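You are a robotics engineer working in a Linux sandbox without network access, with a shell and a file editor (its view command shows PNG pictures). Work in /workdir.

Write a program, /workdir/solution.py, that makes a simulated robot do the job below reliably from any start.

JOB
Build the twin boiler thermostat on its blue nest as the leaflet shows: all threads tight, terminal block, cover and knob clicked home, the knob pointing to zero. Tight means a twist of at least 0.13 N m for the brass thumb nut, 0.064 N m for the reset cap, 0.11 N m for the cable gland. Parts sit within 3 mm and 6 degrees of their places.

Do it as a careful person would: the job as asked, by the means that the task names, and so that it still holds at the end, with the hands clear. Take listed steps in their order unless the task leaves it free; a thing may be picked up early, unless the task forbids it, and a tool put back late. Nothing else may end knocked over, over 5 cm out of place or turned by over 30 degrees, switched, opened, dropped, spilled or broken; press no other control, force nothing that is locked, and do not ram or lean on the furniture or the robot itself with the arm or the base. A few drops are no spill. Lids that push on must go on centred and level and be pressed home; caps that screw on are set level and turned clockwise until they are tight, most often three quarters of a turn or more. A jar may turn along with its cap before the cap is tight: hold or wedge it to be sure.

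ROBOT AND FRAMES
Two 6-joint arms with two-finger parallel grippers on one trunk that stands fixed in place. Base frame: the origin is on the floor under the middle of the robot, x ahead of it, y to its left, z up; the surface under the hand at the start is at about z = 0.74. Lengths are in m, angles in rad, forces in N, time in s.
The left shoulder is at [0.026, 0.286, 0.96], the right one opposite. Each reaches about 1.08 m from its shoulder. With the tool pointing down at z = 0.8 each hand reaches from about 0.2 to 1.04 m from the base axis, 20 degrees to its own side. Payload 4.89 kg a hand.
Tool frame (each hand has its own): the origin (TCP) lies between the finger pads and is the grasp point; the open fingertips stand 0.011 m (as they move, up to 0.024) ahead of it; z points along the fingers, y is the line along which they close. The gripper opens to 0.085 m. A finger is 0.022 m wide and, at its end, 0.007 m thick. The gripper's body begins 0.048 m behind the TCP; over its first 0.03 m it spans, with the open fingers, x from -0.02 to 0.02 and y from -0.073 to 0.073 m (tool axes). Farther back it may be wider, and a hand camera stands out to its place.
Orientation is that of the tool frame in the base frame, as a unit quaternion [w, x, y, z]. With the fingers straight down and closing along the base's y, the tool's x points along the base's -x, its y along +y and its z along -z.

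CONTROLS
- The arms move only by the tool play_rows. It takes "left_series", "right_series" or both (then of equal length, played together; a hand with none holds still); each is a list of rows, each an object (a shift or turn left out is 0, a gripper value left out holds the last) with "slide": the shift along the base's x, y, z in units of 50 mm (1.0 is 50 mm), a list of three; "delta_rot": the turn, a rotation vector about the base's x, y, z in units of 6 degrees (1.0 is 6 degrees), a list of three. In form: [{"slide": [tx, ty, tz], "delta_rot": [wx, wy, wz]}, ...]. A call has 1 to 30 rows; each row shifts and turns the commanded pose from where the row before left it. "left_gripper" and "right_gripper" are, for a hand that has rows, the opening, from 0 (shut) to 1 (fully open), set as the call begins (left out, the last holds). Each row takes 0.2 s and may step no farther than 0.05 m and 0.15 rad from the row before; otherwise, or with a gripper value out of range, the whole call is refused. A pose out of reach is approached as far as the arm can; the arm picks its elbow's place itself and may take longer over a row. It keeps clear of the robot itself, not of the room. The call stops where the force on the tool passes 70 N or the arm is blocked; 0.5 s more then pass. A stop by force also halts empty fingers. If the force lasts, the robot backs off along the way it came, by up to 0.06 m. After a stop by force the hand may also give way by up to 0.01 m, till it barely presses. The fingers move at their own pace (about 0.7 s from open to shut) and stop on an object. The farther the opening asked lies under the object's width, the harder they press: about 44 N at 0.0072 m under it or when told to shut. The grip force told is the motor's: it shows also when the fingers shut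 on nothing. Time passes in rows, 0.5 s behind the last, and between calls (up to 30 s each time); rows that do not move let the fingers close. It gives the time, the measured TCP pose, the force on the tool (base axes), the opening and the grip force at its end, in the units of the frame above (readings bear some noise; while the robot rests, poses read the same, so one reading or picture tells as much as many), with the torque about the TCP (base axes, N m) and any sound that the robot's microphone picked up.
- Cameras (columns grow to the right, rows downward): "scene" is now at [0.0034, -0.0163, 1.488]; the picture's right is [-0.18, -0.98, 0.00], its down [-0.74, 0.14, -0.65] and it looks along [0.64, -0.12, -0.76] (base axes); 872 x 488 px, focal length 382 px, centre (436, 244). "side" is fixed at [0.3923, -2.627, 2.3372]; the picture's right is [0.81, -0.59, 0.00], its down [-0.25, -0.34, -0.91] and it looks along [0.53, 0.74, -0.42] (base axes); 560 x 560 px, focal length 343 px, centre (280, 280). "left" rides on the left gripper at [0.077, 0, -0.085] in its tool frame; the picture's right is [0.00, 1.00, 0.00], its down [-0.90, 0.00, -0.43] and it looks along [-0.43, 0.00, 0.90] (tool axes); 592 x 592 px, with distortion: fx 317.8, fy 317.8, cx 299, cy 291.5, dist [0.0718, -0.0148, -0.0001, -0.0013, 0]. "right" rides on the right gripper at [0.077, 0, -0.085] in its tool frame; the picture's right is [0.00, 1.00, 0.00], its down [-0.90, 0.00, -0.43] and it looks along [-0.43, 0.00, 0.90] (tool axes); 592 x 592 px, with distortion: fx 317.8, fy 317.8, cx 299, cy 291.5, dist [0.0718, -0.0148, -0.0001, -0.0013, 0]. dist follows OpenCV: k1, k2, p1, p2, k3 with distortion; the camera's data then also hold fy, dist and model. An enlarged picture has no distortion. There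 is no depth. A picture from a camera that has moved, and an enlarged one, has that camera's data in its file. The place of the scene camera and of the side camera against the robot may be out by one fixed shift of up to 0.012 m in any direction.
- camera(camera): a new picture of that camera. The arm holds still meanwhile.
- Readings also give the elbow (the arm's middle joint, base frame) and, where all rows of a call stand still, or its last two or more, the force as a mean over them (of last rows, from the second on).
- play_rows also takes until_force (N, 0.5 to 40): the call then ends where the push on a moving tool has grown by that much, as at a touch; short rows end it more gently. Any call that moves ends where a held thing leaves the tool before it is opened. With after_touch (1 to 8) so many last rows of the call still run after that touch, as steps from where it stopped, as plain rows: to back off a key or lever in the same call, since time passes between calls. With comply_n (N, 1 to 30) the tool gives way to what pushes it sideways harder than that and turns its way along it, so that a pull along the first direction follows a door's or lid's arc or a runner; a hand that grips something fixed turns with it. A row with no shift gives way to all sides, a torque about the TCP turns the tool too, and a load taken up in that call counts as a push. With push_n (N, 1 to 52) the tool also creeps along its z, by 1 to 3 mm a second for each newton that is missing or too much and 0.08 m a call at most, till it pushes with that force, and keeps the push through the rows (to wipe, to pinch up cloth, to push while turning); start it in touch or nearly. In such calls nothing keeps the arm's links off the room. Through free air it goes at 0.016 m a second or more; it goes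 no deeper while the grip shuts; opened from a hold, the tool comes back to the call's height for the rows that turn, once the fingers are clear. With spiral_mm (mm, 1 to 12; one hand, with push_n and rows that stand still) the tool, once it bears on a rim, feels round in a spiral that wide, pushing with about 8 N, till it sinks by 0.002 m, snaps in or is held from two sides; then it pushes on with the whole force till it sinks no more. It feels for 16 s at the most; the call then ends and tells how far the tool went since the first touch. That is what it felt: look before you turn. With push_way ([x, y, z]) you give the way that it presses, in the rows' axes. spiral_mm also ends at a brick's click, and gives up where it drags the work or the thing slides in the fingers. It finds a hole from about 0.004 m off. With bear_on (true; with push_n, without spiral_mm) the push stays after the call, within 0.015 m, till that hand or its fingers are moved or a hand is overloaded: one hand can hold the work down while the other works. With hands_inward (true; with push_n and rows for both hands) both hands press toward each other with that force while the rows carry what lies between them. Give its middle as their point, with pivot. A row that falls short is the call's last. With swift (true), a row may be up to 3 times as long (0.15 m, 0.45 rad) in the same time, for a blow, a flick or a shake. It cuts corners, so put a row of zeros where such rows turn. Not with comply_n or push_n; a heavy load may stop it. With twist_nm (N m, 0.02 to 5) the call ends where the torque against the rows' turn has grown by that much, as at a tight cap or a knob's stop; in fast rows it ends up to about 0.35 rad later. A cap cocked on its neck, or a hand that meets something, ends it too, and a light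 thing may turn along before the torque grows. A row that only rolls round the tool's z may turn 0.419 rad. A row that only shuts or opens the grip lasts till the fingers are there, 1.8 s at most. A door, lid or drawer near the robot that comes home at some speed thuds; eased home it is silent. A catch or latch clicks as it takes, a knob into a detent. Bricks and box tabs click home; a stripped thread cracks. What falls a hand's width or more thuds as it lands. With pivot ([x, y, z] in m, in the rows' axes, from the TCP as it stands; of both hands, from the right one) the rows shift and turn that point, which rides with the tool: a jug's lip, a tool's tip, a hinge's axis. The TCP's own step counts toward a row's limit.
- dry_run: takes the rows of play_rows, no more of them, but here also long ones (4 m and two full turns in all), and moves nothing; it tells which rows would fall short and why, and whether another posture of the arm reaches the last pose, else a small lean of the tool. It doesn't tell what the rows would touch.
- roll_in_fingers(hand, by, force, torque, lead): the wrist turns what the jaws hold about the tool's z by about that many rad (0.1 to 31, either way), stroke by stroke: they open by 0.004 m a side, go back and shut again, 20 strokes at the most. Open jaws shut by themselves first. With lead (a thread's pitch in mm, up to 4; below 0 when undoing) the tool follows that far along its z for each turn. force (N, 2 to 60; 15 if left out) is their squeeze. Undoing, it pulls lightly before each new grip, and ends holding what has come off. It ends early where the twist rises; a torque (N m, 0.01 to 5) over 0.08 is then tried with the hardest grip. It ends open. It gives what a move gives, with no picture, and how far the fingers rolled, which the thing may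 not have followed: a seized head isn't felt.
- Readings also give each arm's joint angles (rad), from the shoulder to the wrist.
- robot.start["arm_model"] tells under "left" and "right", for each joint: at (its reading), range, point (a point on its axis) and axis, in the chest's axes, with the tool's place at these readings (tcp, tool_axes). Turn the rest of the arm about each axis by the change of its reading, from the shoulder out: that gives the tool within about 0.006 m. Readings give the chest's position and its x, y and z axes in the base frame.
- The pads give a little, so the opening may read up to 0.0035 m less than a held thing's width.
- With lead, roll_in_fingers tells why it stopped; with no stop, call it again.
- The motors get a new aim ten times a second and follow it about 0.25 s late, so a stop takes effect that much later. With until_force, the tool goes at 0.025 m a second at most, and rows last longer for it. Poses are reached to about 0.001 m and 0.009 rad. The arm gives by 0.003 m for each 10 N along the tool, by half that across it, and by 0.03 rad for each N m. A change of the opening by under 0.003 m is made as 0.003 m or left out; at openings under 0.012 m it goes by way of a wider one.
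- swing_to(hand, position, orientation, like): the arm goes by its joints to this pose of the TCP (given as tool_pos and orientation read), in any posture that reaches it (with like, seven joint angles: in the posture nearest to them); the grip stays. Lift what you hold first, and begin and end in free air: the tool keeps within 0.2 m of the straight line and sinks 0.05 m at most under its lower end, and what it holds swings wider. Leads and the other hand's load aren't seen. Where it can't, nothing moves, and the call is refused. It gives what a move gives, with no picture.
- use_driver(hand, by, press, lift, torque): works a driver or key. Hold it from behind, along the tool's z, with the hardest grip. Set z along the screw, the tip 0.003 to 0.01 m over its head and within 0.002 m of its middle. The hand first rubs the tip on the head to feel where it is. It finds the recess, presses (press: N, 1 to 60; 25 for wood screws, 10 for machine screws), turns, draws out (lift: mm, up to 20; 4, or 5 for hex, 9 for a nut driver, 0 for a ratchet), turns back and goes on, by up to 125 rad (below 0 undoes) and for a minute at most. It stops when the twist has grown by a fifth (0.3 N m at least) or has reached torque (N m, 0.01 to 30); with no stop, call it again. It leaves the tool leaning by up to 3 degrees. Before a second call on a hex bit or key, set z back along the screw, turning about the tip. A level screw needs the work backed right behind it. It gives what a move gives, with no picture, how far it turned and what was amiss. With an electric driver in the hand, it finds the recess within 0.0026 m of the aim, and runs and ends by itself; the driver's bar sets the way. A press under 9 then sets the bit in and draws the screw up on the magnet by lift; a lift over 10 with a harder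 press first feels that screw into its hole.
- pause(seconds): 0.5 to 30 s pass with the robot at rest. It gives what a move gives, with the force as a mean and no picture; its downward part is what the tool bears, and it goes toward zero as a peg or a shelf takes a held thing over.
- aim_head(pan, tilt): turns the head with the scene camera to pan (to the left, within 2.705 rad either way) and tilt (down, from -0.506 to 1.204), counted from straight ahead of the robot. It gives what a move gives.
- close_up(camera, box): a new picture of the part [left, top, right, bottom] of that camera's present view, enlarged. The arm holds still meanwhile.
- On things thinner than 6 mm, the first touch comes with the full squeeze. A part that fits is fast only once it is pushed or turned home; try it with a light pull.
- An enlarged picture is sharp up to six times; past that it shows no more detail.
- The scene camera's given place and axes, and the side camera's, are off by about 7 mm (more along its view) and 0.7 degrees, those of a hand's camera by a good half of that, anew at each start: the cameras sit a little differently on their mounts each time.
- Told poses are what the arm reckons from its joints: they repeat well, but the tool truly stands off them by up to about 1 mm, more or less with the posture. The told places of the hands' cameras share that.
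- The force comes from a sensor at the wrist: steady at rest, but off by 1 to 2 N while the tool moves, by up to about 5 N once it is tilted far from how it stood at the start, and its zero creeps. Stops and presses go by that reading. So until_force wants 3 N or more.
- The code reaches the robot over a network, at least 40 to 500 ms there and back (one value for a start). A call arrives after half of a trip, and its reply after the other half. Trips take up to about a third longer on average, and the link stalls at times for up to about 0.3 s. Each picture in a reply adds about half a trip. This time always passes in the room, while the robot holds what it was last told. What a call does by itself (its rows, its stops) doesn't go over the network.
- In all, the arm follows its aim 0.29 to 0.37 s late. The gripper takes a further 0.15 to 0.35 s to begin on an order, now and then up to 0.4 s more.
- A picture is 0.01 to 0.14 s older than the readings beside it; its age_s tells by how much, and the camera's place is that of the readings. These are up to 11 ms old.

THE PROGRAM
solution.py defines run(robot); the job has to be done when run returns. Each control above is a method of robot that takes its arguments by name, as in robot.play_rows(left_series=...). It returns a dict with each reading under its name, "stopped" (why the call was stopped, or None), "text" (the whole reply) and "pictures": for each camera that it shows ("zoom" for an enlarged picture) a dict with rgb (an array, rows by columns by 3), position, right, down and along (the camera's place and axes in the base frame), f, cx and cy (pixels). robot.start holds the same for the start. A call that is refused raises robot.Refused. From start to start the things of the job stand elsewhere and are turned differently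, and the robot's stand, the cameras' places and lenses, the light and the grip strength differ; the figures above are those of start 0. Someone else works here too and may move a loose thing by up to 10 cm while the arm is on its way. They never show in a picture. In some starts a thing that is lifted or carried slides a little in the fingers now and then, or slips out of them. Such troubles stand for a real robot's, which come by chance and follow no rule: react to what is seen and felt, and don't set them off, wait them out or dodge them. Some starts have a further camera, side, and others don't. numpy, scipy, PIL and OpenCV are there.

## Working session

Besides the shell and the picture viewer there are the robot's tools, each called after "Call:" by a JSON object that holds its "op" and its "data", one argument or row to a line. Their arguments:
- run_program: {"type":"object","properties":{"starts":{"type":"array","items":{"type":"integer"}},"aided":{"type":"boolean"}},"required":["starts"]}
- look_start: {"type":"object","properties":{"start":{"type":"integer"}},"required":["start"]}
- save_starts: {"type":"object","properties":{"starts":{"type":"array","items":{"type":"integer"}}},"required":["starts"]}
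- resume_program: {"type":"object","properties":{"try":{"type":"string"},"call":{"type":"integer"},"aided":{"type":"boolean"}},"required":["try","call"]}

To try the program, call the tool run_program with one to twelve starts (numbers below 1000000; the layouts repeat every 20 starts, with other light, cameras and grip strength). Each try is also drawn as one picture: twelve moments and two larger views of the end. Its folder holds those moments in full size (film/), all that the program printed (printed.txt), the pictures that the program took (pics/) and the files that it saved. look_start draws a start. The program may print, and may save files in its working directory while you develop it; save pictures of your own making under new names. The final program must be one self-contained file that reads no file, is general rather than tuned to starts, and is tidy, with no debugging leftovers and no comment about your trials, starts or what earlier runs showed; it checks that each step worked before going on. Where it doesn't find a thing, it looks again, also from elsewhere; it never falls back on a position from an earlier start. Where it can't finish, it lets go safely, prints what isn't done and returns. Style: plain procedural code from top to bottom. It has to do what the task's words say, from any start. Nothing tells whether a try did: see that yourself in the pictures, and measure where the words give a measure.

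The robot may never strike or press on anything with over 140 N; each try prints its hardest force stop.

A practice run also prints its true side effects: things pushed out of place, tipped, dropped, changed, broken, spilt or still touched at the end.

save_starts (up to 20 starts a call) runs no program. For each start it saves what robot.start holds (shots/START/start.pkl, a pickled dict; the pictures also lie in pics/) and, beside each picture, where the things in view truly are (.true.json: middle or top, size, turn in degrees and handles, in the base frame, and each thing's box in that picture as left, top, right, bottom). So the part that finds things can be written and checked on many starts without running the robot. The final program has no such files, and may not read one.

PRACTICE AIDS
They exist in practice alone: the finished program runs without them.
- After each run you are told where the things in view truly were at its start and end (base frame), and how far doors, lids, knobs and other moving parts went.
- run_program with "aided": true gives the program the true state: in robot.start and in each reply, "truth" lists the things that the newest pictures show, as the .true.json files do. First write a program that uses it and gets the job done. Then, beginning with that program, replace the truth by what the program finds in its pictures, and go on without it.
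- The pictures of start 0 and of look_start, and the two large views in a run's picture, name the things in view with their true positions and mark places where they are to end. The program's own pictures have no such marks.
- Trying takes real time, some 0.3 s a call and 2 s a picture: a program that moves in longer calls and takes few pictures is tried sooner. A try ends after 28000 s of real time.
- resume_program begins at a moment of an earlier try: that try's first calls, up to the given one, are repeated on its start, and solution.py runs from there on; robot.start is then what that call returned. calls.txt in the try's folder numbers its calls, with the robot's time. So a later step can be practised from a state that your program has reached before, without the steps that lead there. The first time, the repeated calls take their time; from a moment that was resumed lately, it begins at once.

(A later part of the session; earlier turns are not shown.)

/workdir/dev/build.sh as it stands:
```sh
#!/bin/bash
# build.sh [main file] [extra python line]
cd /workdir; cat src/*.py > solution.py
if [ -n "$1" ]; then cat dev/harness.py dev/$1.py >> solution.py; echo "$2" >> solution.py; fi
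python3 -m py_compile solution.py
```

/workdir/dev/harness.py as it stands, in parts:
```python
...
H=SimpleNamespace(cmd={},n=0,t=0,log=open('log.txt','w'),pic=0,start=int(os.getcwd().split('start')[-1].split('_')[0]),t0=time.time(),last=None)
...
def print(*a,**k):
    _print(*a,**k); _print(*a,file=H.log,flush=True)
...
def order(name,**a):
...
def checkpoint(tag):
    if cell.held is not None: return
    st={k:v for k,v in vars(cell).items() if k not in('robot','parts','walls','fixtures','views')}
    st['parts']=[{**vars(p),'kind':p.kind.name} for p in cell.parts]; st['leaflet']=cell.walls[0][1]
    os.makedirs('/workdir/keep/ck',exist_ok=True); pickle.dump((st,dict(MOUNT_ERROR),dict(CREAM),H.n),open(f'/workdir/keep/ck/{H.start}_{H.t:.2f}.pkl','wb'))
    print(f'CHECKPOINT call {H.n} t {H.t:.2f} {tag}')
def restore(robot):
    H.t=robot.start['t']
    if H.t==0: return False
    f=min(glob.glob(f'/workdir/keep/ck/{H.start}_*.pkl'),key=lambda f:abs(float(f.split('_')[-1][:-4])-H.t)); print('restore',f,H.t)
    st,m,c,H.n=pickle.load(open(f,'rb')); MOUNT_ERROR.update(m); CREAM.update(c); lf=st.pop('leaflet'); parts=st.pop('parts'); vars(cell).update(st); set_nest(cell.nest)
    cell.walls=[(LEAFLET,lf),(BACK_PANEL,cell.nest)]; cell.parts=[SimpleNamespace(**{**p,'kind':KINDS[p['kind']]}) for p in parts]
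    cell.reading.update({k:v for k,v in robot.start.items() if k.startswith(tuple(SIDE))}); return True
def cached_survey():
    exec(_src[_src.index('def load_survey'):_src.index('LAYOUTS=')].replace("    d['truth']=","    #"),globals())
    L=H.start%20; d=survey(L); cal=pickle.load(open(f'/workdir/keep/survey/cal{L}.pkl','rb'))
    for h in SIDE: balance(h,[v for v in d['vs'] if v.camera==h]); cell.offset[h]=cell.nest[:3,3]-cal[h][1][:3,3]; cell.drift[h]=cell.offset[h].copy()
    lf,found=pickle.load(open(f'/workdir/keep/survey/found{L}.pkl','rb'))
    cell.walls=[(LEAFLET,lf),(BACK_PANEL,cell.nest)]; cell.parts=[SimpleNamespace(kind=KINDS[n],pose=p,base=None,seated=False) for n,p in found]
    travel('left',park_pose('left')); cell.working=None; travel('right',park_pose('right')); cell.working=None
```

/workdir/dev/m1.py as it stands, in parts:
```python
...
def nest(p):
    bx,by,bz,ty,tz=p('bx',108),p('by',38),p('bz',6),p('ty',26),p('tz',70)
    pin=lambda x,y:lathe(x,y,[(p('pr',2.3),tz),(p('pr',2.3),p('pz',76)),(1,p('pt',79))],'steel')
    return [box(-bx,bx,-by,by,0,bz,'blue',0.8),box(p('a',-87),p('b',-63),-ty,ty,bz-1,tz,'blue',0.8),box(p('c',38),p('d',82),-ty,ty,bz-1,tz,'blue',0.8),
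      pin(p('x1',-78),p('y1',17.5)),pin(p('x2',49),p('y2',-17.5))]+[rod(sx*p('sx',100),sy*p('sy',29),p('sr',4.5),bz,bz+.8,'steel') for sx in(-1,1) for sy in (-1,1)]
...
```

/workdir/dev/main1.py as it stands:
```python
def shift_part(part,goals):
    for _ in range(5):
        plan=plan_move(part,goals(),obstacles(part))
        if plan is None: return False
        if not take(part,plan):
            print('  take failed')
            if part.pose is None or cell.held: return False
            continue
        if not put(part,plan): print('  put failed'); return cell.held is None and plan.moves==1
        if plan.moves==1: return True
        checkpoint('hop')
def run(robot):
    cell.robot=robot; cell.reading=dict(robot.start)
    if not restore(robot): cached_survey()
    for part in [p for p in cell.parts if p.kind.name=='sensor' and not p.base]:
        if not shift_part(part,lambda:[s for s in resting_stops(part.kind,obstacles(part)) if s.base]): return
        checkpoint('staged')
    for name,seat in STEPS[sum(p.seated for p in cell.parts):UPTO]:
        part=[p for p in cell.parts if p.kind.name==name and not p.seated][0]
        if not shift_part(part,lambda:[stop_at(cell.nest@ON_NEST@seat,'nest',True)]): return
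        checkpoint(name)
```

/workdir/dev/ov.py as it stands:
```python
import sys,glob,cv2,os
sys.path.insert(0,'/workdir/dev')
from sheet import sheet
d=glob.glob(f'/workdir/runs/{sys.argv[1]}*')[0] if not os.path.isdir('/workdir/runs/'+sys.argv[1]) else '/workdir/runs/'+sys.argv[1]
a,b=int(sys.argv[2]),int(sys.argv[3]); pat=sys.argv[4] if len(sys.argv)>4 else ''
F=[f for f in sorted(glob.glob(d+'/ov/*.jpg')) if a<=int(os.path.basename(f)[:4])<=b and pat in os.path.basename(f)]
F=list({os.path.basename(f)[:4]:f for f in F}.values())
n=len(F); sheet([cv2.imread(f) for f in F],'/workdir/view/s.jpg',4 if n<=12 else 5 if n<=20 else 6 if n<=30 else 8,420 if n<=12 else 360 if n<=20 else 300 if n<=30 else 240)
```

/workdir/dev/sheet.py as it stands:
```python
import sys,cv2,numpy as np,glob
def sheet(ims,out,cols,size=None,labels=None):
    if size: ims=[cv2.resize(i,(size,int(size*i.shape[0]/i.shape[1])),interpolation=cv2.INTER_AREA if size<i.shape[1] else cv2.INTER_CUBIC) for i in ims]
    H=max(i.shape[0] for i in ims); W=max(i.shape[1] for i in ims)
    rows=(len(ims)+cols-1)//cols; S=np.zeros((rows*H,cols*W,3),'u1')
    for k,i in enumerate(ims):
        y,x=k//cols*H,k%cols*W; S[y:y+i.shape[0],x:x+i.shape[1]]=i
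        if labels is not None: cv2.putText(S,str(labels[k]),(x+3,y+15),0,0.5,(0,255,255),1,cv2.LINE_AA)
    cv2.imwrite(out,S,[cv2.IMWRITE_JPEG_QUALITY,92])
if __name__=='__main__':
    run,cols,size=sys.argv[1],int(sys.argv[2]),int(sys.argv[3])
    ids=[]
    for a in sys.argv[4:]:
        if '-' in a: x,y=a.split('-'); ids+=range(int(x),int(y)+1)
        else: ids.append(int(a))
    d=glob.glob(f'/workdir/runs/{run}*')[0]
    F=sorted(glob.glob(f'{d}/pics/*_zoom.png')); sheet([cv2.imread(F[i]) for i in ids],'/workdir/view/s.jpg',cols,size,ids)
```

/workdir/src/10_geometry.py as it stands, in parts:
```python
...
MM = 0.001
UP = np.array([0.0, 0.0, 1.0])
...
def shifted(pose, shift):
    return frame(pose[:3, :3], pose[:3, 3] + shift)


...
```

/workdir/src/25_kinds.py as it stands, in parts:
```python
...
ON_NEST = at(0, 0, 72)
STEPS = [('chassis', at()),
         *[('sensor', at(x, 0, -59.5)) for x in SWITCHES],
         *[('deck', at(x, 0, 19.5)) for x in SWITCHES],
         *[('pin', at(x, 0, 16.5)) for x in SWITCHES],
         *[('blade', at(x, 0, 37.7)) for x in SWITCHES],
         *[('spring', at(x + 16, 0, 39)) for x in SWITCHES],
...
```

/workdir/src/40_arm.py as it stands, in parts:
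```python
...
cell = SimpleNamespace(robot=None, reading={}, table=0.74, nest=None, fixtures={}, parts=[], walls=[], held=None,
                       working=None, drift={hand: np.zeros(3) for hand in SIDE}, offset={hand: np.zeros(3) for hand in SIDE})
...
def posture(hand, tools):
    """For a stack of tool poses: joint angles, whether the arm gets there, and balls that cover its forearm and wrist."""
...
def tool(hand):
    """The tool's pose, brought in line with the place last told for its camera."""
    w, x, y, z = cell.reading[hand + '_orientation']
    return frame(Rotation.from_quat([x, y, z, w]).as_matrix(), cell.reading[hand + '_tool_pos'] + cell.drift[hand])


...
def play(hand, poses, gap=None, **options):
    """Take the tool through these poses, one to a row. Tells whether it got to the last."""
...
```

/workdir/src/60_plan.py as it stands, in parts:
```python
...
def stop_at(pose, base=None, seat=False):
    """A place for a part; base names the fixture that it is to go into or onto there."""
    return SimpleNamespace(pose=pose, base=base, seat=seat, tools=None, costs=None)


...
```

```bash
cd /workdir; grep -v "^      pic\|group" runs/011_start20/log.txt | cut -c1-330 | sed -n 18,140p
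```

```text
      fit nut in hand v1 d[-0.27  0.04  0.34] r[ 0.05 -0.31 -0.  ] s0.85 at [-1.91 -0.11 25.17]
    #63 102.0 play_rows {'left_series': 1} -> [-71.25   0.91 170.02] F[-0.4  0.1  0.2] Tz0.000 gap20.0 g43 e[ 0.05  0.41 -0.65][-0.12  0.07 -0.05] 
    #64 103.8 play_rows {'left_series': 8, 'until_force': 8} -> [-71.14   0.5  162.32] F[-0.6 -0.6  1.7] Tz0.020 gap20.0 g42 e[-0.19  0.74 13.13][-0.02 -0.15  0.06]! {'stopped': 'stopped in row 6 (left hand): the force on the tool changed by as much as was asked; the c', 'stopped in row 6 (left hand)': 'the force on the tool cha
  short 6.78
    #65 104.7 play_rows {'left_series': 1} -> [-71.14   0.5  162.32] F[-0.4 -0.3  2.6] Tz0.020 gap20.0 g43 e[0. 0. 1.][0. 0. 0.] 
    #66 106.4 play_rows {'left_series': 5, 'twist_nm': 0.05} -> [-71.54   0.2  162.02] F[-3.1  0.9  3.1] Tz0.010 gap20.0 g43 e[-0.3  0.4  0.7][-0.   -0.06 -0.41] 
       | left joints allow a turn about the tool's z of: [0.175, -5.76]
    #67 108.1 play_rows {'left_series': 1, 'left_gripper': 0.302} -> [-71.54   0.   162.02] F[-0.1 -0.5 -0.1] Tz-0.010 gap25.2 g0 e[-0.5  0.4  0.7][-0.   -0.06 -0.64] 
      fit nut v1 d[0.05 0.48 1.64] r[-0. -0.  0.] s0.63
  stroke 0 turned -2.01 Tz 0.01 F [-3.1, 0.9, 3.1] stopped None heard None h 8.32
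    #69 112.3 play_rows {'left_series': 14} -> [-70.74   0.12 161.22] F[-0.4 -0.1 -0.3] Tz0.000 gap25.2 g0 e[-0.3 -0.3 -0.3][0.04 0.08 0.15] 
    #70 113.2 play_rows {'left_series': 1} -> [-70.94   0.23 163.32] F[-0.2  0.5 -0.1] Tz0.000 gap25.2 g0 e[-0.2  -0.1  -0.34][ 0.04  0.08 -0.22] 
    #71 114.5 play_rows {'left_series': 1, 'left_gripper': 0.185} -> [-71.24   0.23 163.22] F[0.1 0.3 0.1] Tz0.000 gap19.6 g21 e[-0.2   0.2  -0.44][ 0.04  0.08 -0.22] 
    #72 120.5 play_rows {'left_series': 14, 'twist_nm': 0.05} -> [-71.24   0.43 162.92] F[ 0.1 -0.5  0.3] Tz0.000 gap19.6 g21 e[ 0.    0.2  -0.74][ 0.14 -0.06 -0.15] 
       | left joints allow a turn about the tool's z of: [0.175, -5.76]
    #73 123.0 play_rows {'left_series': 1, 'left_gripper': 0.302} -> [-71.24   0.63 164.02] F[ 0.  -0.2  0.2] Tz0.000 gap26.0 g0 e[0.2  0.2  0.36][ 0.14 -0.06 -0.15] 
      fit nut v1 d[ 0.05  0.39 -0.9 ] r[-0. -0.  0.] s0.62
  stroke 1 turned -5.71 Tz 0.0 F [0.1, -0.5, 0.3] stopped None heard None h 7.70
    #75 127.2 play_rows {'left_series': 14} -> [-70.62   0.5  163.44] F[-0.2 -0.2  0. ] Tz0.000 gap26.0 g0 e[ 0.1  -0.3  -0.34][ 0.25 -0.1  -0.02] 
    #76 128.1 play_rows {'left_series': 1} -> [-70.52   0.5  163.54] F[ 0.  -0.2  0.2] Tz-0.010 gap26.0 g0 e[ 0.1  -0.4   0.46][ 0.26 -0.1  -0.17] 
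    #77 129.4 play_rows {'left_series': 1, 'left_gripper': 0.185} -> [-70.82   0.7  162.54] F[ 0.2 -0.2  0.1] Tz0.010 gap20.0 g20 e[ 0.3  -0.1  -0.54][ 0.26 -0.1  -0.17] 
    #78 135.4 play_rows {'left_series': 14, 'twist_nm': 0.05} -> [-71.12   0.9  162.34] F[-0.4 -0.8  0.1] Tz-0.010 gap20.0 g20 e[ 0.5   0.2  -0.74][ 0.21 -0.09 -0.21] 
       | left joints allow a turn about the tool's z of: [0.175, -5.76]
    #79 137.5 play_rows {'left_series': 1, 'left_gripper': 0.302} -> [-71.32   0.8  163.34] F[-0.1 -0.2 -0.2] Tz-0.010 gap26.0 g0 e[0.4  0.4  0.26][ 0.21 -0.09 -0.21] 
      fit nut v1 d[ 0.07  0.36 -0.41] r[-0. -0.  0.] s0.58
  stroke 2 turned -5.70 Tz -0.01 F [-0.4, -0.8, 0.1] stopped None heard None h 7.37
    #81 141.6 play_rows {'left_series': 14} -> [-70.31   0.5  163.42] F[-0.1 -0.4  0. ] Tz-0.010 gap26.0 g0 e[ 0.4  -0.5   0.36][ 0.21 -0.3  -0.14] 
    #82 142.5 play_rows {'left_series': 1} -> [-70.41   0.4  162.12] F[ 0.  -0.3  0.2] Tz-0.010 gap26.0 g0 e[ 0.3  -0.4   0.07][ 0.21 -0.3  -0.14] 
    #83 143.8 play_rows {'left_series': 1, 'left_gripper': 0.185} -> [-70.41   0.4  162.12] F[-0.1 -0.3  0.1] Tz0.010 gap19.6 g20 e[ 0.3  -0.4   0.07][ 0.21 -0.3  -0.14] 
    #84 145.0 play_rows {'left_series': 14, 'twist_nm': 0.05} -> [-70.31   0.1  162.02] F[-1.  -0.3  0. ] Tz-0.020 gap19.6 g20 e[ 0.   -0.5  -0.03][  0.86   0.52 -64.93]! {'stopped': 'stopped in row 3 (left hand): the torque grew by the amount asked; the commanded pose is n', 'stopped in row 3 (left hand)': 'the torque grew by t
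       | left joints allow a turn about the tool's z of: [5.236, -0.698] / stopped in row 3 (left hand): the torque grew by the amount asked; the commanded pose is now the measured one
    #85 146.5 play_rows {'left_series': 1, 'left_gripper': 0.302} -> [-70.31   0.1  162.12] F[-0.1 -0.2 -0.1] Tz-0.010 gap26.0 g0 e[0.  0.  0.1][-0.09  0.07  0.  ] 
      fit nut v1 d[-0.05  0.07  1.59] r[-0. -0. -0.] s0.64
  stroke 3 turned -0.55 Tz -0.02 F [-1.0, -0.3, 0.0] stopped stopped in row 3 (left hand): the torque grew by the amount asked; the commanded pose is now the measured one heard None h 8.01
    #87 148.0 play_rows {'left_series': 1, 'left_gripper': 0.302} -> [-71.01   0.4  161.96] F[-0.1 -0.2  0. ] Tz-0.010 gap26.0 g0 e[0.  0.  0.1][-0.09  0.07  0.  ] 
    #88 148.9 play_rows {'left_series': 1} -> [-71.01   0.5  161.96] F[-0.2 -0.4  0.1] Tz-0.010 gap26.0 g0 e[0.1 0.  0.1][-0.07  0.11  0.12] 
    #89 150.4 play_rows {'left_series': 1, 'left_gripper': 0.0} -> [-71.11   0.5  161.96] F[-0.3 -0.2  0.2] Tz0.000 gap20.0 g43 e[0.1 0.1 0.1][-0.06  0.11 -0.03] 
    #90 151.5 pause {'seconds': 0.5} -> [ 521.29 -250.43  361.32] F[ 0.8 -0.1 -0.3] Tz-0.010 gap37.2 g0 e[ 0.61 -0.92  0.49][ 0.11 -0.11  0.  ] 
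       | 
    #91 161.8 play_rows {'left_series': 30, 'twist_nm': 0.05} -> [-71.41   0.2  161.86] F[-0.6 -0.2  0. ] Tz0.010 gap20.0 g43 e[-0.2  0.4  0. ][-0.31 -0.05  0.18] 
       | left joints allow a turn about the tool's z of: [4.712, -1.222]
  twist 0.05 turned -0.747 Tz 0.000 -> 0.010 stopped False heard None
      fit nut v1 d[-0.05  0.04  1.23] r[-0.  0.  0.] s0.45
  final h 7.8460840201263204
    #93 163.7 play_rows {'left_series': 1, 'left_gripper': 0.302} -> [-71.14   0.45 162.34] F[ 0.1 -0.1 -0.3] Tz0.000 gap25.2 g0 e[0.2 0.3 0.2][-0.31 -0.05  0.18] 
    #94 165.8 play_rows {'left_series': 7} -> [-71.3    0.1  222.54] F[ 0.2 -0.3 -0.3] Tz0.000 gap25.2 g0 e[0.35 0.67 0.4 ][-0.31 -0.05  0.18] 
      fit nut v1 d[ 0.04  0.49 -1.03] r[-0.63  0.12 -0.01] s0.74
  there True 5.829467051601025
CHECKPOINT call 95 t 165.80 nut
  [95 t166 r401] plan nut at [-145.57 -171.8     6.08] right w20 z3.7 10>0 way1.0 n1 to nest c7 0s
    #96 171.0 play_rows {'left_series': 17} -> [-718.49 -251.15  358.97] F[ 0.1 -0.2 -0.4] Tz-0.010 gap25.2 g0 e[-0.54 -0.48 -0.32][-0.01 -0.18  0.18] 
    #97 175.3 play_rows {'right_series': 17, 'right_gripper': 0.302} -> [-145.74 -188.3   102.66] F[ 1.1 -0.2  0.5] Tz0.020 gap25.2 g0 e[ 0.63 -0.71  0.7 ][-0.02 -0.15 -0.26] 
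      fit nut v1 d[-0.4   0.11 -0.39] r[0.05 5.14 0.02] s0.64
    #99 177.1 play_rows {'right_series': 2} -> [-146.08 -182.57   77.81] F[1.1 0.7 0.6] Tz0.000 gap25.2 g0 e[ 0.46 -0.25  0.94][-0.06 -0.16  0.03] 
    #100 179.4 play_rows {'right_series': 8, 'until_force': 6.0} -> [-144.74 -175.49   43.41] F[0.3 0.6 0.4] Tz0.020 gap25.2 g0 e[ 1.48 -1.15  1.28][-0.05 -0.05 -0.13] 
      fit nut v2 d[ 0.2  -0.11 -1.3 ] r[ 0. -0. -0.] s0.71
    #102 181.5 play_rows {'right_series': 5, 'until_force': 6.0} -> [-145.41 -172.1    27.48] F[0.3 0.5 0.5] Tz0.010 gap25.2 g0 e[ 1.36 -1.33  1.7 ][-0.18 -0.4   0.05] 
    #103 182.7 play_rows {'right_series': 1, 'right_gripper': 0.0} -> [-145.41 -172.1    27.48] F[0.1 0.4 0.6] Tz0.000 gap19.6 g42 e[ 1.36 -1.33  1.7 ][-0.06  0.18  0.05] 
      fit nut in hand v1 d[-0.24 -0.28 -0.  ] r[-0.02 -0.05 -0.  ] s0.67 at [-0.46 -0.1  23.09]
      fit nut in hand v1 d[-0.82 -0.05  1.04] r[ 0.06  2.79 -0.  ] s0.71 at [-1.28 -0.15 24.13]
    #105 185.6 play_rows {'right_series': 8} -> [-146.18 -172.03   97.68] F[ 0.5  0.8 -0.3] Tz-0.040 gap19.6 g43 e[ 1.26 -0.93  2.1 ][-0.06  0.18  0.05] 
    #106 188.2 play_rows {'right_series': 8} -> [ 48.43  -0.27 201.23] F[ 0.9  0.6 -0.1] Tz-0.020 gap19.6 g43 e[ 1.3  -1.33  1.74][ 0.18 -0.01 -0.14] 
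      fit nut in hand v1 d[-0.03  0.02 -0.04] r[ 0.06 -0.09 -0.  ] s0.76 at [-1.31 -0.13 24.09]
    #109 190.6 play_rows {'right_series': 2} -> [ 47.9   -0.7  187.46] F[-0.1  0.3 -0.5] Tz0.020 gap19.6 g43 e[ 1.11 -1.32  1.58][-0.01 -0.23 -0.12] 
    #110 191.9 play_rows {'right_series': 3, 'until_force': 6.0} -> [ 47.81  -0.71 172.46] F[0.8 0.7 0.2] Tz0.010 gap19.6 g44 e[ 0.91 -1.21  1.42][ 0.37  0.06 -0.1 ] 
      fit nut in hand v1 d[-0.17  0.01  0.14] r[ 0.01 -0.23 -0.  ] s0.78 at [-1.44 -0.15 24.27]
    #113 194.1 play_rows {'right_series': 1} -> [ 48.18  -0.14 172.94] F[0.6 0.6 0.1] Tz0.000 gap19.6 g43 e[ 1.36 -1.19  1.58][ 0.15 -0.24 -0.12] 
    #114 196.2 play_rows {'right_series': 8, 'until_force': 8} -> [ 47.99  -0.44 162.04] F[0.3 0.3 1.5] Tz0.000 gap19.6 g42 e[ 1.5  -0.96 12.84][-0.1  -0.42 -0.14]! {'stopped': 'stopped in row 7 (right hand): the force on the tool changed by as much as was asked; the ', 'stopped in row 7 (right hand)': 'the force on the tool cha
  short 4.26
    #115 197.1 play_rows {'right_series': 1} -> [ 47.99  -0.44 162.04] F[-0.1  0.3  3.4] Tz0.000 gap19.6 g42 e[0. 0. 1.][0. 0. 0.] 
    #116 200.5 play_rows {'right_series': 8, 'twist_nm': 0.05} -> [ 47.89  -0.35 161.64] F[0.5 0.6 3.9] Tz0.030 gap19.6 g43 e[0.1 0.1 0.6][ 0.06 -0.22  0.13] 
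       | right joints allow a turn about the tool's z of: [0.175, -5.76]
    #117 202.2 play_rows {'right_series': 1, 'right_gripper': 0.302} -> [ 47.69  -0.25 160.64] F[0.6 0.5 0.2] Tz0.010 gap25.6 g0 e[ 0.2  0.3 -0.4][-0.41 -0.23 -0.12] 
      fit nut v1 d[-0.02 -0.08  1.99] r[ 0. -0. -0.] s0.75
  stroke 0 turned 3.15 Tz 0.03 F [0.5, 0.6, 3.9] stopped None heard None h 4.75
    #119 206.2 play_rows {'right_series': 14} -> [ 48.89  -0.44 161.14] F[ 0.7  0.9 -0.2] Tz-0.010 gap25.6 g0 e[ 0.2 -0.3  0.2][-0.36 -0.11  0.17] 
    #120 207.1 play_rows {'right_series': 1} -> [ 48.89  -0.44 161.94] F[ 0.6  1.2 -0.3] Tz-0.010 gap25.6 g0 e[ 0.2  -0.3   0.11][-0.24 -0.11 -0.06] 
    #121 208.4 play_rows {'right_series': 1, 'right_gripper': 0.185} -> [ 48.59  -0.44 161.94] F[ 0.8  1.  -0.5] Tz-0.010 gap20.0 g20 e[0.2  0.   0.11][-0.24 -0.11 -0.06] 
    #122 213.5 play_rows {'right_series': 14, 'twist_nm': 0.05} -> [ 48.39  -0.54 161.34] F[ 1.3 -0.4 -0.5] Tz0.020 gap20.0 g20 e[ 0.1   0.2  -0.49][-0.12 -0.13  0.03] 
       | right joints allow a turn about the tool's z of: [0.175, -5.76]
    #123 214.8 play_rows {'right_series': 1, 'right_gripper': 0.302} -> [ 48.39  -0.64 162.34] F[ 0.7  0.1 -0.3] Tz0.020 gap26.0 g0 e[0.   0.2  0.51][-0.12 -0.13  0.03] 
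      fit nut v1 d[-0.04 -0.03 -0.22] r[ 0. -0. -0.] s0.75
  stroke 1 turned 5.70 Tz 0.02 F [1.3, -0.4, -0.5] stopped None heard None h 4.25
    #125 219.0 play_rows {'right_series': 14} -> [ 48.54  -1.15 161.24] F[ 0.5  0.4 -0.3] Tz-0.020 gap26.0 g0 e[-0.4  -0.1  -0.49][-0.31 -0.25  0.17] 
    #126 219.9 play_rows {'right_series': 1} -> [ 48.54  -0.95 161.74] F[ 0.3  0.4 -0.2] Tz-0.010 gap26.0 g0 e[-0.2  -0.1  -0.28][-0.31 -0.25 -0.06] 
    #127 221.2 play_rows {'right_series': 1, 'right_gripper': 0.185} -> [ 48.44  -1.05 161.94] F[ 0.4  0.3 -0.2] Tz-0.010 gap19.6 g20 e[-0.3   0.   -0.08][-0.31 -0.25 -0.06] 
    #128 227.6 play_rows {'right_series': 14, 'twist_nm': 0.05} -> [ 48.44  -1.25 161.64] F[ 0.1  1.1 -0.6] Tz0.010 gap19.6 g20 e[-0.5   0.   -0.38][-0.03 -0.42 -0.05] 
       | right joints allow a turn about the tool's z of: [0.175, -5.76]
    #129 229.7 play_rows {'right_series': 1, 'right_gripper': 0.302} -> [ 48.24  -1.15 162.64] F[0.1 0.5 0. ] Tz-0.010 gap26.0 g0 e[-0.4   0.2   0.62][-0.03 -0.42 -0.05] 
      fit nut v1 d[ 0.03 -0.12 -1.5 ] r[ 0. -0. -0.] s0.66
  stroke 2 turned 5.70 Tz 0.01 F [0.1, 1.1, -0.6] stopped None heard None h 3.48
    #131 234.6 play_rows {'right_series': 14} -> [ 48.43  -0.55 162.45] F[0.4 0.8 0. ] Tz0.000 gap26.0 g0 e[-0.2   0.2   0.32][-0.23 -0.3  -0.04] 
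    #132 235.5 play_rows {'right_series': 1} -> [ 48.74  -0.35 160.25] F[0.2 0.6 0.3] Tz0.000 gap26.0 g0 e[ 0.   -0.1  -0.18][-0.12 -0.3  -0.16] 
    #133 236.8 play_rows {'right_series': 1, 'right_gripper': 0.185} -> [ 48.64  -0.35 160.25] F[0.1 0.9 0.2] Tz0.010 gap20.0 g20 e[ 0.    0.   -0.18][-0.12 -0.3  -0.16] 
    #134 240.3 play_rows {'right_series': 14, 'twist_nm': 0.05} -> [ 48.64  -0.55 159.75] F[0.2 0.2 0.1] Tz0.010 gap20.0 g20 e[-0.2   0.   -0.68][ -0.25   0.28 110.8 ]! {'stopped': 'stopped in row 11 (right hand): the torque grew by the amount asked; the commanded pose is', 'stopped in row 11 (right hand)': 'the torque grew by t
       | right joints allow a turn about the tool's z of: [2.094, -3.84] / stopped in row 11 (right hand): the torque grew by the amount asked; the commanded pose is now the measured one
    #135 241.6 play_rows {'right_series': 1, 'right_gripper': 0.302} -> [ 48.64  -0.55 159.75] F[0.7 0.1 0. ] Tz0.010 gap25.6 g0 e[0. 0. 0.][-0.11  0.04  1.09] 
      fit nut v1 d[-0.11 -0.18  0.64] r[ 0. -0. -0.] s0.75
  stroke 3 turned 3.76 Tz 0.01 F [0.2, 0.2, 0.1] stopped stopped in row 11 (right hand): the torque grew by the amount asked; the commanded pose is now the measured one heard None h 2.55
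    #137 243.2 play_rows {'right_series': 1, 'right_gripper': 0.302} -> [ 48.32  -0.43 159.68] F[0.7 0.2 0. ] Tz0.010 gap25.6 g0 e[0. 0. 0.][-0.11  0.04  1.09] 
    #138 245.7 play_rows {'right_series': 9} -> [ 48.22  -0.23 160.18] F[0.4 0.2 0. ] Tz0.020 gap25.6 g0 e[0.2 0.1 0.5][0.2  0.19 0.87] 
    #139 246.9 play_rows {'right_series': 1, 'right_gripper': 0.0} -> [ 48.32  -0.33 160.08] F[0.6 0.2 0. ] Tz0.020 gap19.6 g42 e[0.1 0.  0.4][0.32 0.16 0.76] 
    #140 248.0 pause {'seconds': 0.5} -> [ 48.32  -0.33 160.08] F[0.2 0.2 0. ] Tz0.030 gap19.6 g42 e[0.1 0.  0.4][0.32 0.16 0.76] 
       | 
    #141 254.7 play_rows {'right_series': 30, 'twist_nm': 0.05} -> [ 48.22  -0.23 159.98] F[ 0.2  0.7 -0.3] Tz0.020 gap19.6 g43 e[0.2 0.1 0.3][0.17 0.   1.06] 
       | right joints allow a turn about the tool's z of: [4.712, -1.222]
  twist 0.05 turned 0.745 Tz 0.030 -> 0.020 stopped False heard None
      fit nut v1 d[-0.12  0.02 -0.04] r[-0. -0. -0.] s0.66
  final h 2.470291993565077
    #143 256.8 play_rows {'right_series': 1, 'right_gripper': 0.302} -> [ 48.01  -0.72 160.29] F[ 0.2  0.5 -0.2] Tz0.000 gap25.6 g0 e[0.2 0.1 0.3][0.17 0.   1.06] 
    #144 258.9 play_rows {'right_series': 7} -> [ 47.85  -0.87 220.09] F[ 0.1  0.6 -0.7] Tz-0.020 gap25.6 g0 e[ 0.13 -0.03  0.1 ][ 0.26 -0.06  1.06] 
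      fit nut v1 d[ 0.53 -0.56 -0.5 ] r[ 0.42 -0.27 -0.  ] s0.73
  there True 2.0179418137341005
CHECKPOINT call 145 t 258.90 nut
```

```bash
cd /workdir; python3 dev/ov.py 011_start20 56 145 nut
```

```text
(no output)
```

View /workdir/view/s.jpg

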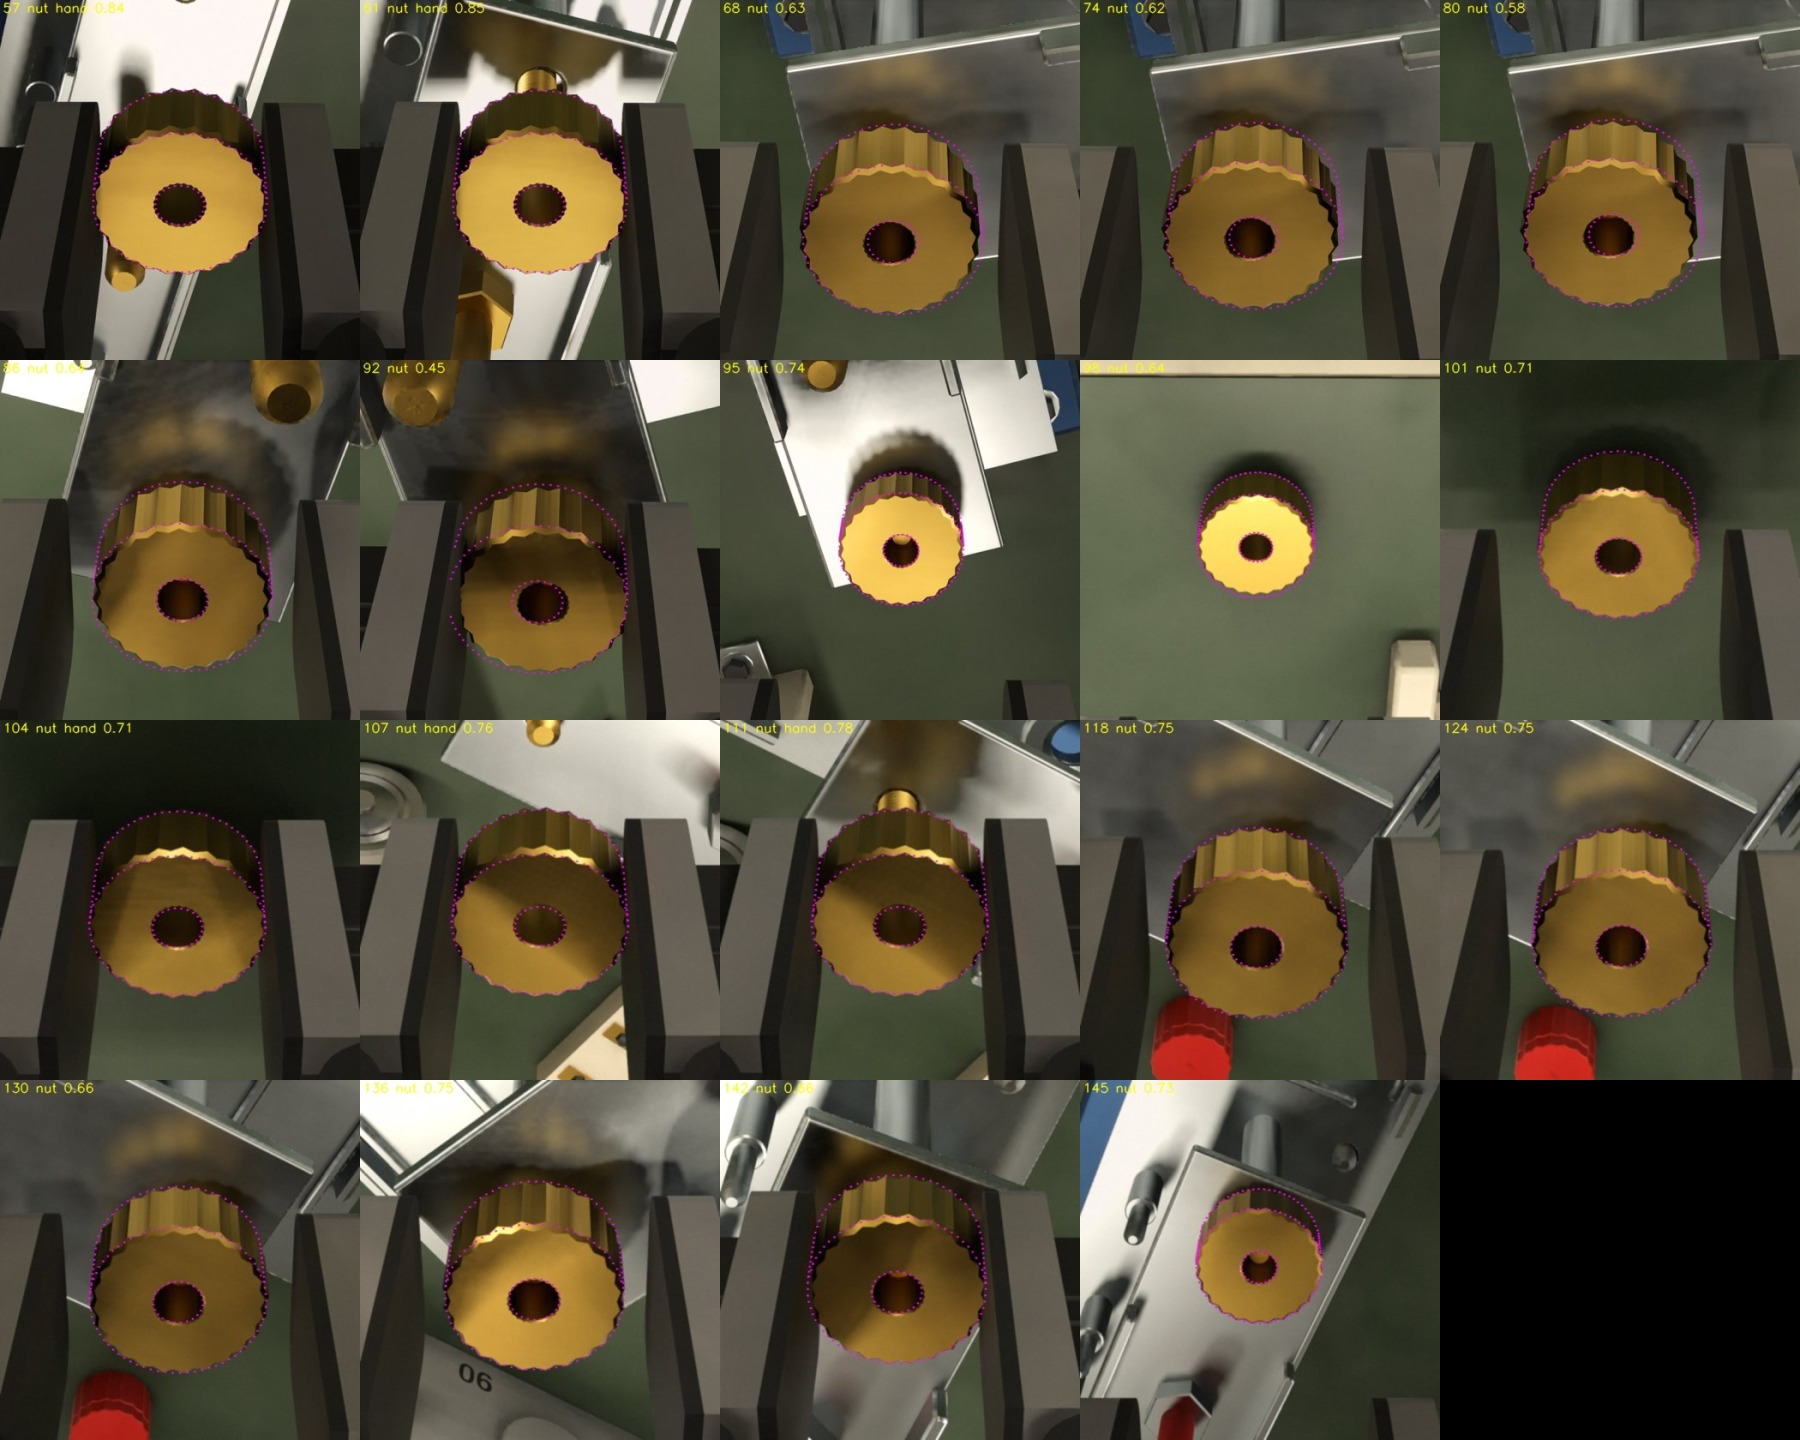

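```bash
cd /workdir; cat > dev/exp1.py <<'E'
exec(open('/workdir/dev/main1.py').read().split('def run')[0])
def spin(hand,total,step,lead=0,pre=0,post=0,**o):
    n=int(np.ceil(abs(total)/step)); start=tool(hand); r0=roll_of(hand)
    rows=[{}]*pre+[{'delta_rot':(start[:3,2]*np.degrees(total/n)/6).tolist()}]*n+[{}]*post
    rows=[dict({'slide':[0,0,0]},**r) for r in rows]
    r=order('play_rows',**{hand+'_series':rows},**o); return r, roll_of(hand)-r0
def roll_of(hand): return posture(hand,tool(hand)[None])[0][0,5]
def profile(hand,step,n,limit):
    out=[]; tot=0
    for k in range(n):
        r,d=spin(hand,step,.4,post=3); tot+=d; out.append(f"{tot:.2f}:{r[hand+'_wrist_torque'][2]:.2f}"+(r.get('heard') or ''))
        if abs(r[hand+'_wrist_torque'][2])>limit or r.get('heard') or roll_of(hand)>2.9: break
    print('  profile',' '.join(out))
def regrip(part,roll,dz=0,gap=0):
    hand=part.hand; spin(hand,roll-roll_of(hand),.41,pre=4,**{hand+'_gripper':(part.width+7)/85})
    play(hand,[shifted(tool(hand),-dz*MM*UP)]*2,gap)
_fasten=fasten
def fasten(part,wanted,short):
    hand=part.hand; name=part.kind.name
    if name not in('nut','gland','cap'): return _fasten(part,wanted,short)
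    pitch={'nut':.8,'gland':1.2,'cap':1.}[name]; total=0
    for k in range(10):
        r,d=spin(hand,2.85-roll_of(hand),.41,twist_nm=.09); total+=d
        print(f"  stroke {k} t{H.t:.0f} turned {d:.2f} total {total:.1f} z {tool(hand)[2,3]*1000:.1f} Tz {r[hand+'_wrist_torque'][2]} F {r[hand+'_ft_force']} stopped {bool(r['stopped'])} heard {r.get('heard')}")
        if r['stopped']: break
        regrip(part,-2.85,pitch*d/6.28,part.width-4)
    regrip(part,0); spin(hand,-1.5,.2); regrip(part,-2.8)
    profile(hand,.1,30,.075)
    spin(hand,-1.5,.2) if roll_of(hand)>-1.4 else (regrip(part,0),spin(hand,-1.5,.2))
    r=order('roll_in_fingers',hand=hand,by=12,force=15,torque={'nut':.17,'gland':.15,'cap':.09}[name],lead=pitch); print('  ',{k:v for k,v in r.items() if k not in('text','pictures') and not k.startswith(('left','right','chest','head'))})
    regrip(part,-2.8)
    profile(hand,.015,14,.7); profile(hand,.06,26,.7)
def run(robot):
    cell.robot=robot; cell.reading=dict(robot.start)
    if not restore(robot): cached_survey()
    todo=[s for s in STEPS if s[0] in (('chassis','bridge','nut') if H.start==20 else ('chassis','cover','gland','cap'))]
    for name,seat in todo[sum(p.seated for p in cell.parts):]:
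        part=[p for p in cell.parts if p.kind.name==name and not p.seated][0]
        if not shift_part(part,lambda:[stop_at(cell.nest@ON_NEST@seat,'nest',True)]): return
        checkpoint(name)
E
dev/build.sh exp1
```

```text
(no output)
```

Call:
{"op": "run_program", "data": {
  "starts": [20,25]
}}

```text
start 20: the program ran to its end; ended at 515 s after 261 calls; force stops 0; side effects: none; picture: runs/012_start20/film.png
truly, at the start (base frame, m): thermostat chassis middle [0.559, 0.173, 0.78], turned -7.0 degrees; bulb sensor middle [0.8, -0.14, 0.751], turned -67.0 degrees; ceramic switch deck middle [0.513, 0.284, 0.755], turned 158.0 degrees; push pin middle [0.642, 0.251, 0.75], turned -19.0 degrees; copper contact blade middle [0.706, 0.134, 0.744], turned -132.0 degrees; return spring middle [0.593, -0.355, 0.747], turned 161.0 degrees; bulb sensor middle [0.809, 0.146, 0.751], turned 60.0 degrees; ceramic switch deck middle [0.82, -0.03, 0.755], turned -9.0 degrees; push pin middle [0.809, 0.221, 0.75], turned 91.0 degrees; copper contact blade middle [0.749, 0.347, 0.744], turned -154.0 degrees; return spring middle [0.578, -0.326, 0.747], turned -27.0 degrees; spindle bridge middle [0.495, -0.019, 0.765], turned 89.0 degrees; dial bezel middle [0.693, -0.434, 0.744], turned -135.0 degrees; terminal block middle [0.786, -0.403, 0.748], turned 20.0 degrees; brass thumb nut middle [0.498, 0.045, 0.746], turned -123.0 degrees; brass thumb nut middle [0.545, -0.027, 0.745], turned 171.0 degrees
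truly, at the end (base frame, m): thermostat chassis middle [0.67, -0.1, 0.845], turned -90.0 degrees; bulb sensor middle [0.8, -0.14, 0.751], turned -67.0 degrees; ceramic switch deck middle [0.513, 0.284, 0.755], turned 158.0 degrees; push pin middle [0.642, 0.251, 0.75], turned -19.0 degrees; copper contact blade middle [0.706, 0.134, 0.744], turned -132.0 degrees; bulb sensor middle [0.809, 0.146, 0.751], turned 60.0 degrees; ceramic switch deck middle [0.82, -0.03, 0.755], turned -9.0 degrees; push pin middle [0.809, 0.221, 0.75], turned 91.0 degrees; copper contact blade middle [0.749, 0.347, 0.744], turned -154.0 degrees; spindle bridge middle [0.67, -0.088, 0.885], turned -90.0 degrees; dial bezel middle [0.693, -0.434, 0.744], turned -135.0 degrees; terminal block middle [0.786, -0.403, 0.748], turned 20.0 degrees; brass thumb nut middle [0.67, -0.148, 0.875], turned -124.0 degrees; brass thumb nut middle [0.67, -0.028, 0.875], turned 101.0 degrees; thermostat cover middle [0.754, -0.277, 0.769], turned -161.0 degrees; pointer knob middle [0.602, -0.501, 0.75], turned -77.0 degrees
 Tz -0.1 F [0.0, -0.2, -0.1] stopped True heard None
  profile 0.10:0.00 0.20:-0.01 0.30:0.00 0.40:0.01 0.50:-0.01 0.60:0.00 0.71:0.00 0.80:-0.01 0.90:-0.01 1.00:0.01 1.10:0.02 1.20:0.03 1.30:0.05 1.40:0.07 1.50:0.09
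   {'stopped': 'the twist at the wrist rose to the torque asked for', 't': 225.2, 'fingers rolled': 1.431, 'strokes': 3}
  profile 0.01:0.11 0.02:0.13 0.04:0.12 0.05:0.12 0.07:0.12 0.08:0.11 0.10:0.12 0.11:0.12 0.13:0.10 0.14:0.14 0.15:0.15 0.17:0.23 0.18:0.17 0.20:0.20
  profile 0.06:0.15 0.12:0.19 0.18:0.18 0.24:0.16 0.30:0.16 0.36:0.10 0.42:0.09 0.48:0.11 0.54:0.13 0.60:0.13 0.66:0.14 0.72:0.14 0.78:0.14 0.84:0.13 0.90:0.16 0.96:0.20 1.02:0.21 1.08:0.19 1.14:0.19 1.21:0.12 1.27:0.07 1.33:0.12 1.38:0.12 1.44:0.17 1.51:0.17 1.57:0.15
  there True 1.7668189244299757
CHECKPOINT call 153 t 292.70 nut
  [153 t293 r868] plan nut at [-145.57 -171.8     6.08] right w20 z3.7 10>0 way1.0 n1 to nest c7 0s
  short 4.06
  stroke 0 t326 turned 3.16 total 3.2 z 901.7 Tz 0.02 F [3.8, 1.0, -0.2] stopped False heard None
  stroke 1 t337 turned 5.71 total 8.9 z 901.0 Tz 0.02 F [0.6, -2.5, 0.1] stopped False heard None
  stroke 2 t347 turned 5.71 total 14.6 z 900.4 Tz 0.01 F [-0.6, -3.0, 0.7] stopped False heard None
  stroke 3 t357 turned 5.72 total 20.3 z 899.9 Tz 0.0 F [0.4, 0.4, -0.4] stopped False heard None
  stroke 4 t368 turned 5.71 total 26.0 z 899.2 Tz -0.01 F [3.1, 0.3, -0.2] stopped False heard None
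  stroke 5 t378 turned 5.71 total 31.7 z 898.1 Tz 0.0 F [0.4, 0.0, -0.3] stopped False heard None
  stroke 6 t390 turned 5.70 total 37.4 z 897.6 Tz 0.02 F [0.1, -2.6, 0.1] stopped False heard None
  stroke 7 t397 turned 0.58 total 38.0 z 897.4 Tz -0.12 F [1.3, 0.6, -0.4] stopped True heard None
  profile 0.10:-0.04 0.21:-0.02 0.30:-0.01 0.40:-0.01 0.50:-0.04 0.60:-0.02 0.71:-0.01 0.80:0.00 0.90:0.00 1.00:0.01 1.10:-0.01 1.20:0.03 1.30:0.01 1.40:0.07 1.50:0.12
   {'stopped': 'the twist at the wrist rose to the torque asked for', 't': 447.8, 'fingers rolled': 1.431, 'strokes': 3}
  profile 0.01:0.03 0.03:0.18 0.04:0.06 0.06:0.11 0.07:0.20 0.09:0.20 0.10:0.08 0.12:0.10 0.13:0.10 0.15:0.14 0.16:0.18 0.17:0.11 0.19:0.20 0.20:0.11
  profile 0.07:0.14 0.13:0.16 0.18:0.10 0.25:0.05 0.31:0.02 0.36:0.07 0.42:0.11 0.48:0.14 0.54:0.16 0.60:0.13 0.66:0.15 0.73:0.11 0.78:0.15 0.84:0.18 0.90:0.19 0.97:0.13 1.03:0.13 1.09:0.12 1.15:0.06 1.21:0.09 1.27:0.12 1.32:0.14 1.39:0.11 1.44:0.10 1.51:0.13 1.56:0.12
  there True 1.0062826120322321
CHECKPOINT call 261 t 514.80 nut

start 25: the program ran to its end; ended at 635 s after 318 calls; force stops 0; side effects: none; picture: runs/012_start25/film.png
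truly, at the start (base frame, m): thermostat chassis middle [0.499, 0.109, 0.781], turned 110.0 degrees; bulb sensor middle [0.783, 0.5, 0.751], turned -150.0 degrees; ceramic switch deck middle [0.607, 0.489, 0.755], turned 56.0 degrees; push pin middle [0.729, 0.396, 0.75], turned 52.0 degrees; copper contact blade middle [0.47, 0.398, 0.744], turned -49.0 degrees; return spring middle [0.684, -0.109, 0.747], turned 163.0 degrees; bulb sensor middle [0.592, 0.221, 0.751], turned -171.0 degrees; ceramic switch deck middle [0.463, 0.488, 0.755], turned -111.0 degrees; copper contact blade middle [0.802, 0.395, 0.744], turned -90.0 degrees; return spring middle [0.768, -0.105, 0.747], turned 97.0 degrees; spindle bridge middle [0.719, 0.187, 0.76], turned 175.0 degrees; dial bezel middle [0.667, -0.394, 0.744], turned -45.0 degrees; terminal block middle [0.768, 0.093, 0.748], turned -71.0 degrees; brass thumb nut middle [0.47, -0.165, 0.745], turned -102.0 degrees; brass thumb nut middle [0.552, -0.052, 0.745], turned 90.0 degrees; thermostat cover middle [0.701, -0.231, 0.769], turned 28.0 degrees
truly, at the end (base frame, m): thermostat chassis middle [0.62, 0.05, 0.845], turned -90.0 degrees; bulb sensor middle [0.783, 0.5, 0.751], turned -150.0 degrees; ceramic switch deck middle [0.607, 0.489, 0.755], turned 56.0 degrees; push pin middle [0.729, 0.396, 0.75], turned 52.0 degrees; copper contact blade middle [0.47, 0.398, 0.744], turned -49.0 degrees; return spring middle [0.684, -0.109, 0.747], turned 163.0 degrees; bulb sensor middle [0.592, 0.221, 0.751], turned -171.0 degrees; ceramic switch deck middle [0.463, 0.488, 0.755], turned -111.0 degrees; push pin middle [0.479, 0.24, 0.75], turned -168.0 degrees; copper contact blade middle [0.802, 0.395, 0.744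], turned -90.0 degrees; return spring middle [0.768, -0.105, 0.747], turned 97.0 degrees; spindle bridge middle [0.719, 0.187, 0.76], turned 175.0 degrees; dial bezel middle [0.667, -0.394, 0.744], turned -45.0 degrees; terminal block middle [0.768, 0.093, 0.748], turned -71.0 degrees; brass thumb nut middle [0.47, -0.165, 0.745], turned -102.0 degrees; brass thumb nut middle [0.552, -0.052, 0.745], turned 90.0 degrees
otal 8.6 z 919.7 Tz 0.04 F [-0.2, 4.2, -0.2] stopped False heard None
  stroke 2 t271 turned 5.71 total 14.4 z 918.6 Tz 0.03 F [-0.2, 4.3, -0.2] stopped False heard None
  stroke 3 t281 turned 4.50 total 18.9 z 918.1 Tz 0.0 F [0.3, -0.2, -0.3] stopped True heard None
  profile 0.10:0.04 0.20:0.04 0.30:0.03 0.40:0.04 0.50:0.04 0.60:0.03 0.70:0.03 0.80:0.04 0.90:0.02 1.00:0.04 1.10:0.04 1.20:0.03 1.30:0.05 1.40:0.04 1.50:0.04 1.60:0.10
   {'stopped': 'the twist at the wrist rose to the torque asked for', 't': 336.6, 'fingers rolled': 1.396, 'strokes': 3}
  profile 0.01:0.18 0.02:0.20 0.04:0.20 0.05:0.21 0.07:0.20 0.08:0.21 0.09:0.20 0.12:0.21 0.13:0.20 0.14:0.21 0.16:0.20 0.16:0.35 0.18:0.34 0.20:0.32
  profile 0.06:0.25 0.13:0.26 0.18:0.39 0.24:0.53 0.30:0.54 0.36:0.47 0.42:0.42 0.48:0.39 0.55:0.30 0.61:0.22 0.66:0.29 0.72:0.44 0.78:0.55 0.84:0.51 0.90:0.49 0.96:0.43 1.02:0.38 1.08:0.33 1.15:0.21 1.20:0.32 1.26:0.47 1.31:0.63 1.38:0.48 1.44:0.48 1.50:0.43 1.56:0.37
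  there True 2.20013506025987
CHECKPOINT call 203 t 410.50 gland
  [203 t410 r1061] plan cap at [54.34 82.31  7.96] right w21 z5.8 15>15 way1.0 n2 to None c14 4s
  short 0.05
  there True 0.8804684930096415
CHECKPOINT call 222 t 445.20 hop
  [222 t445 r1146] plan cap at [349.88  -9.2    7.35] right w21 z5.0 0>0 way1.0 n1 to nest c6 0s
  short 1.55
  stroke 0 t475 turned 2.88 total 2.9 z 918.6 Tz 0.04 F [-0.2, 0.4, -0.6] stopped False heard None
  stroke 1 t485 turned 5.69 total 8.6 z 917.9 Tz 0.04 F [0.1, 0.7, -0.5] stopped False heard None
  stroke 2 t495 turned 5.70 total 14.3 z 917.4 Tz 0.05 F [0.4, 0.5, -0.2] stopped False heard None
  stroke 3 t505 turned 4.54 total 18.8 z 916.6 Tz 0.03 F [1.0, -0.3, -0.2] stopped True heard None
  profile 0.10:0.03 0.20:0.04 0.30:0.04 0.40:0.04 0.50:0.04 0.60:0.03 0.70:0.04 0.80:0.04 0.90:0.04 1.00:0.04 1.10:0.03 1.20:0.03 1.30:0.04 1.40:0.05 1.50:0.07 1.60:0.10
   {'stopped': 'the twist at the wrist rose to the torque asked for', 't': 560.1, 'fingers rolled': 1.379, 'strokes': 3}
  profile 0.01:0.13 0.03:0.13 0.04:0.14 0.06:0.15 0.07:0.15 0.09:0.15 0.10:0.15 0.11:0.14 0.13:0.14 0.15:0.16 0.16:0.15 0.17:0.31 0.19:0.36 0.20:0.35
  profile 0.05:0.30 0.12:0.28 0.18:0.29 0.24:0.35 0.30:0.40 0.36:0.37 0.42:0.33 0.48:0.28 0.54:0.21 0.60:0.28 0.66:0.34 0.72:0.38 0.78:0.35 0.84:0.30 0.90:0.27 0.96:0.27 1.02:0.35 1.07:0.40 1.14:0.38 1.20:0.34 1.26:0.29 1.32:0.23 1.38:0.27 1.44:0.33 1.50:0.41 1.56:0.35
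  there True 1.6618674231616555
CHECKPOINT call 318 t 634.20 cap
```

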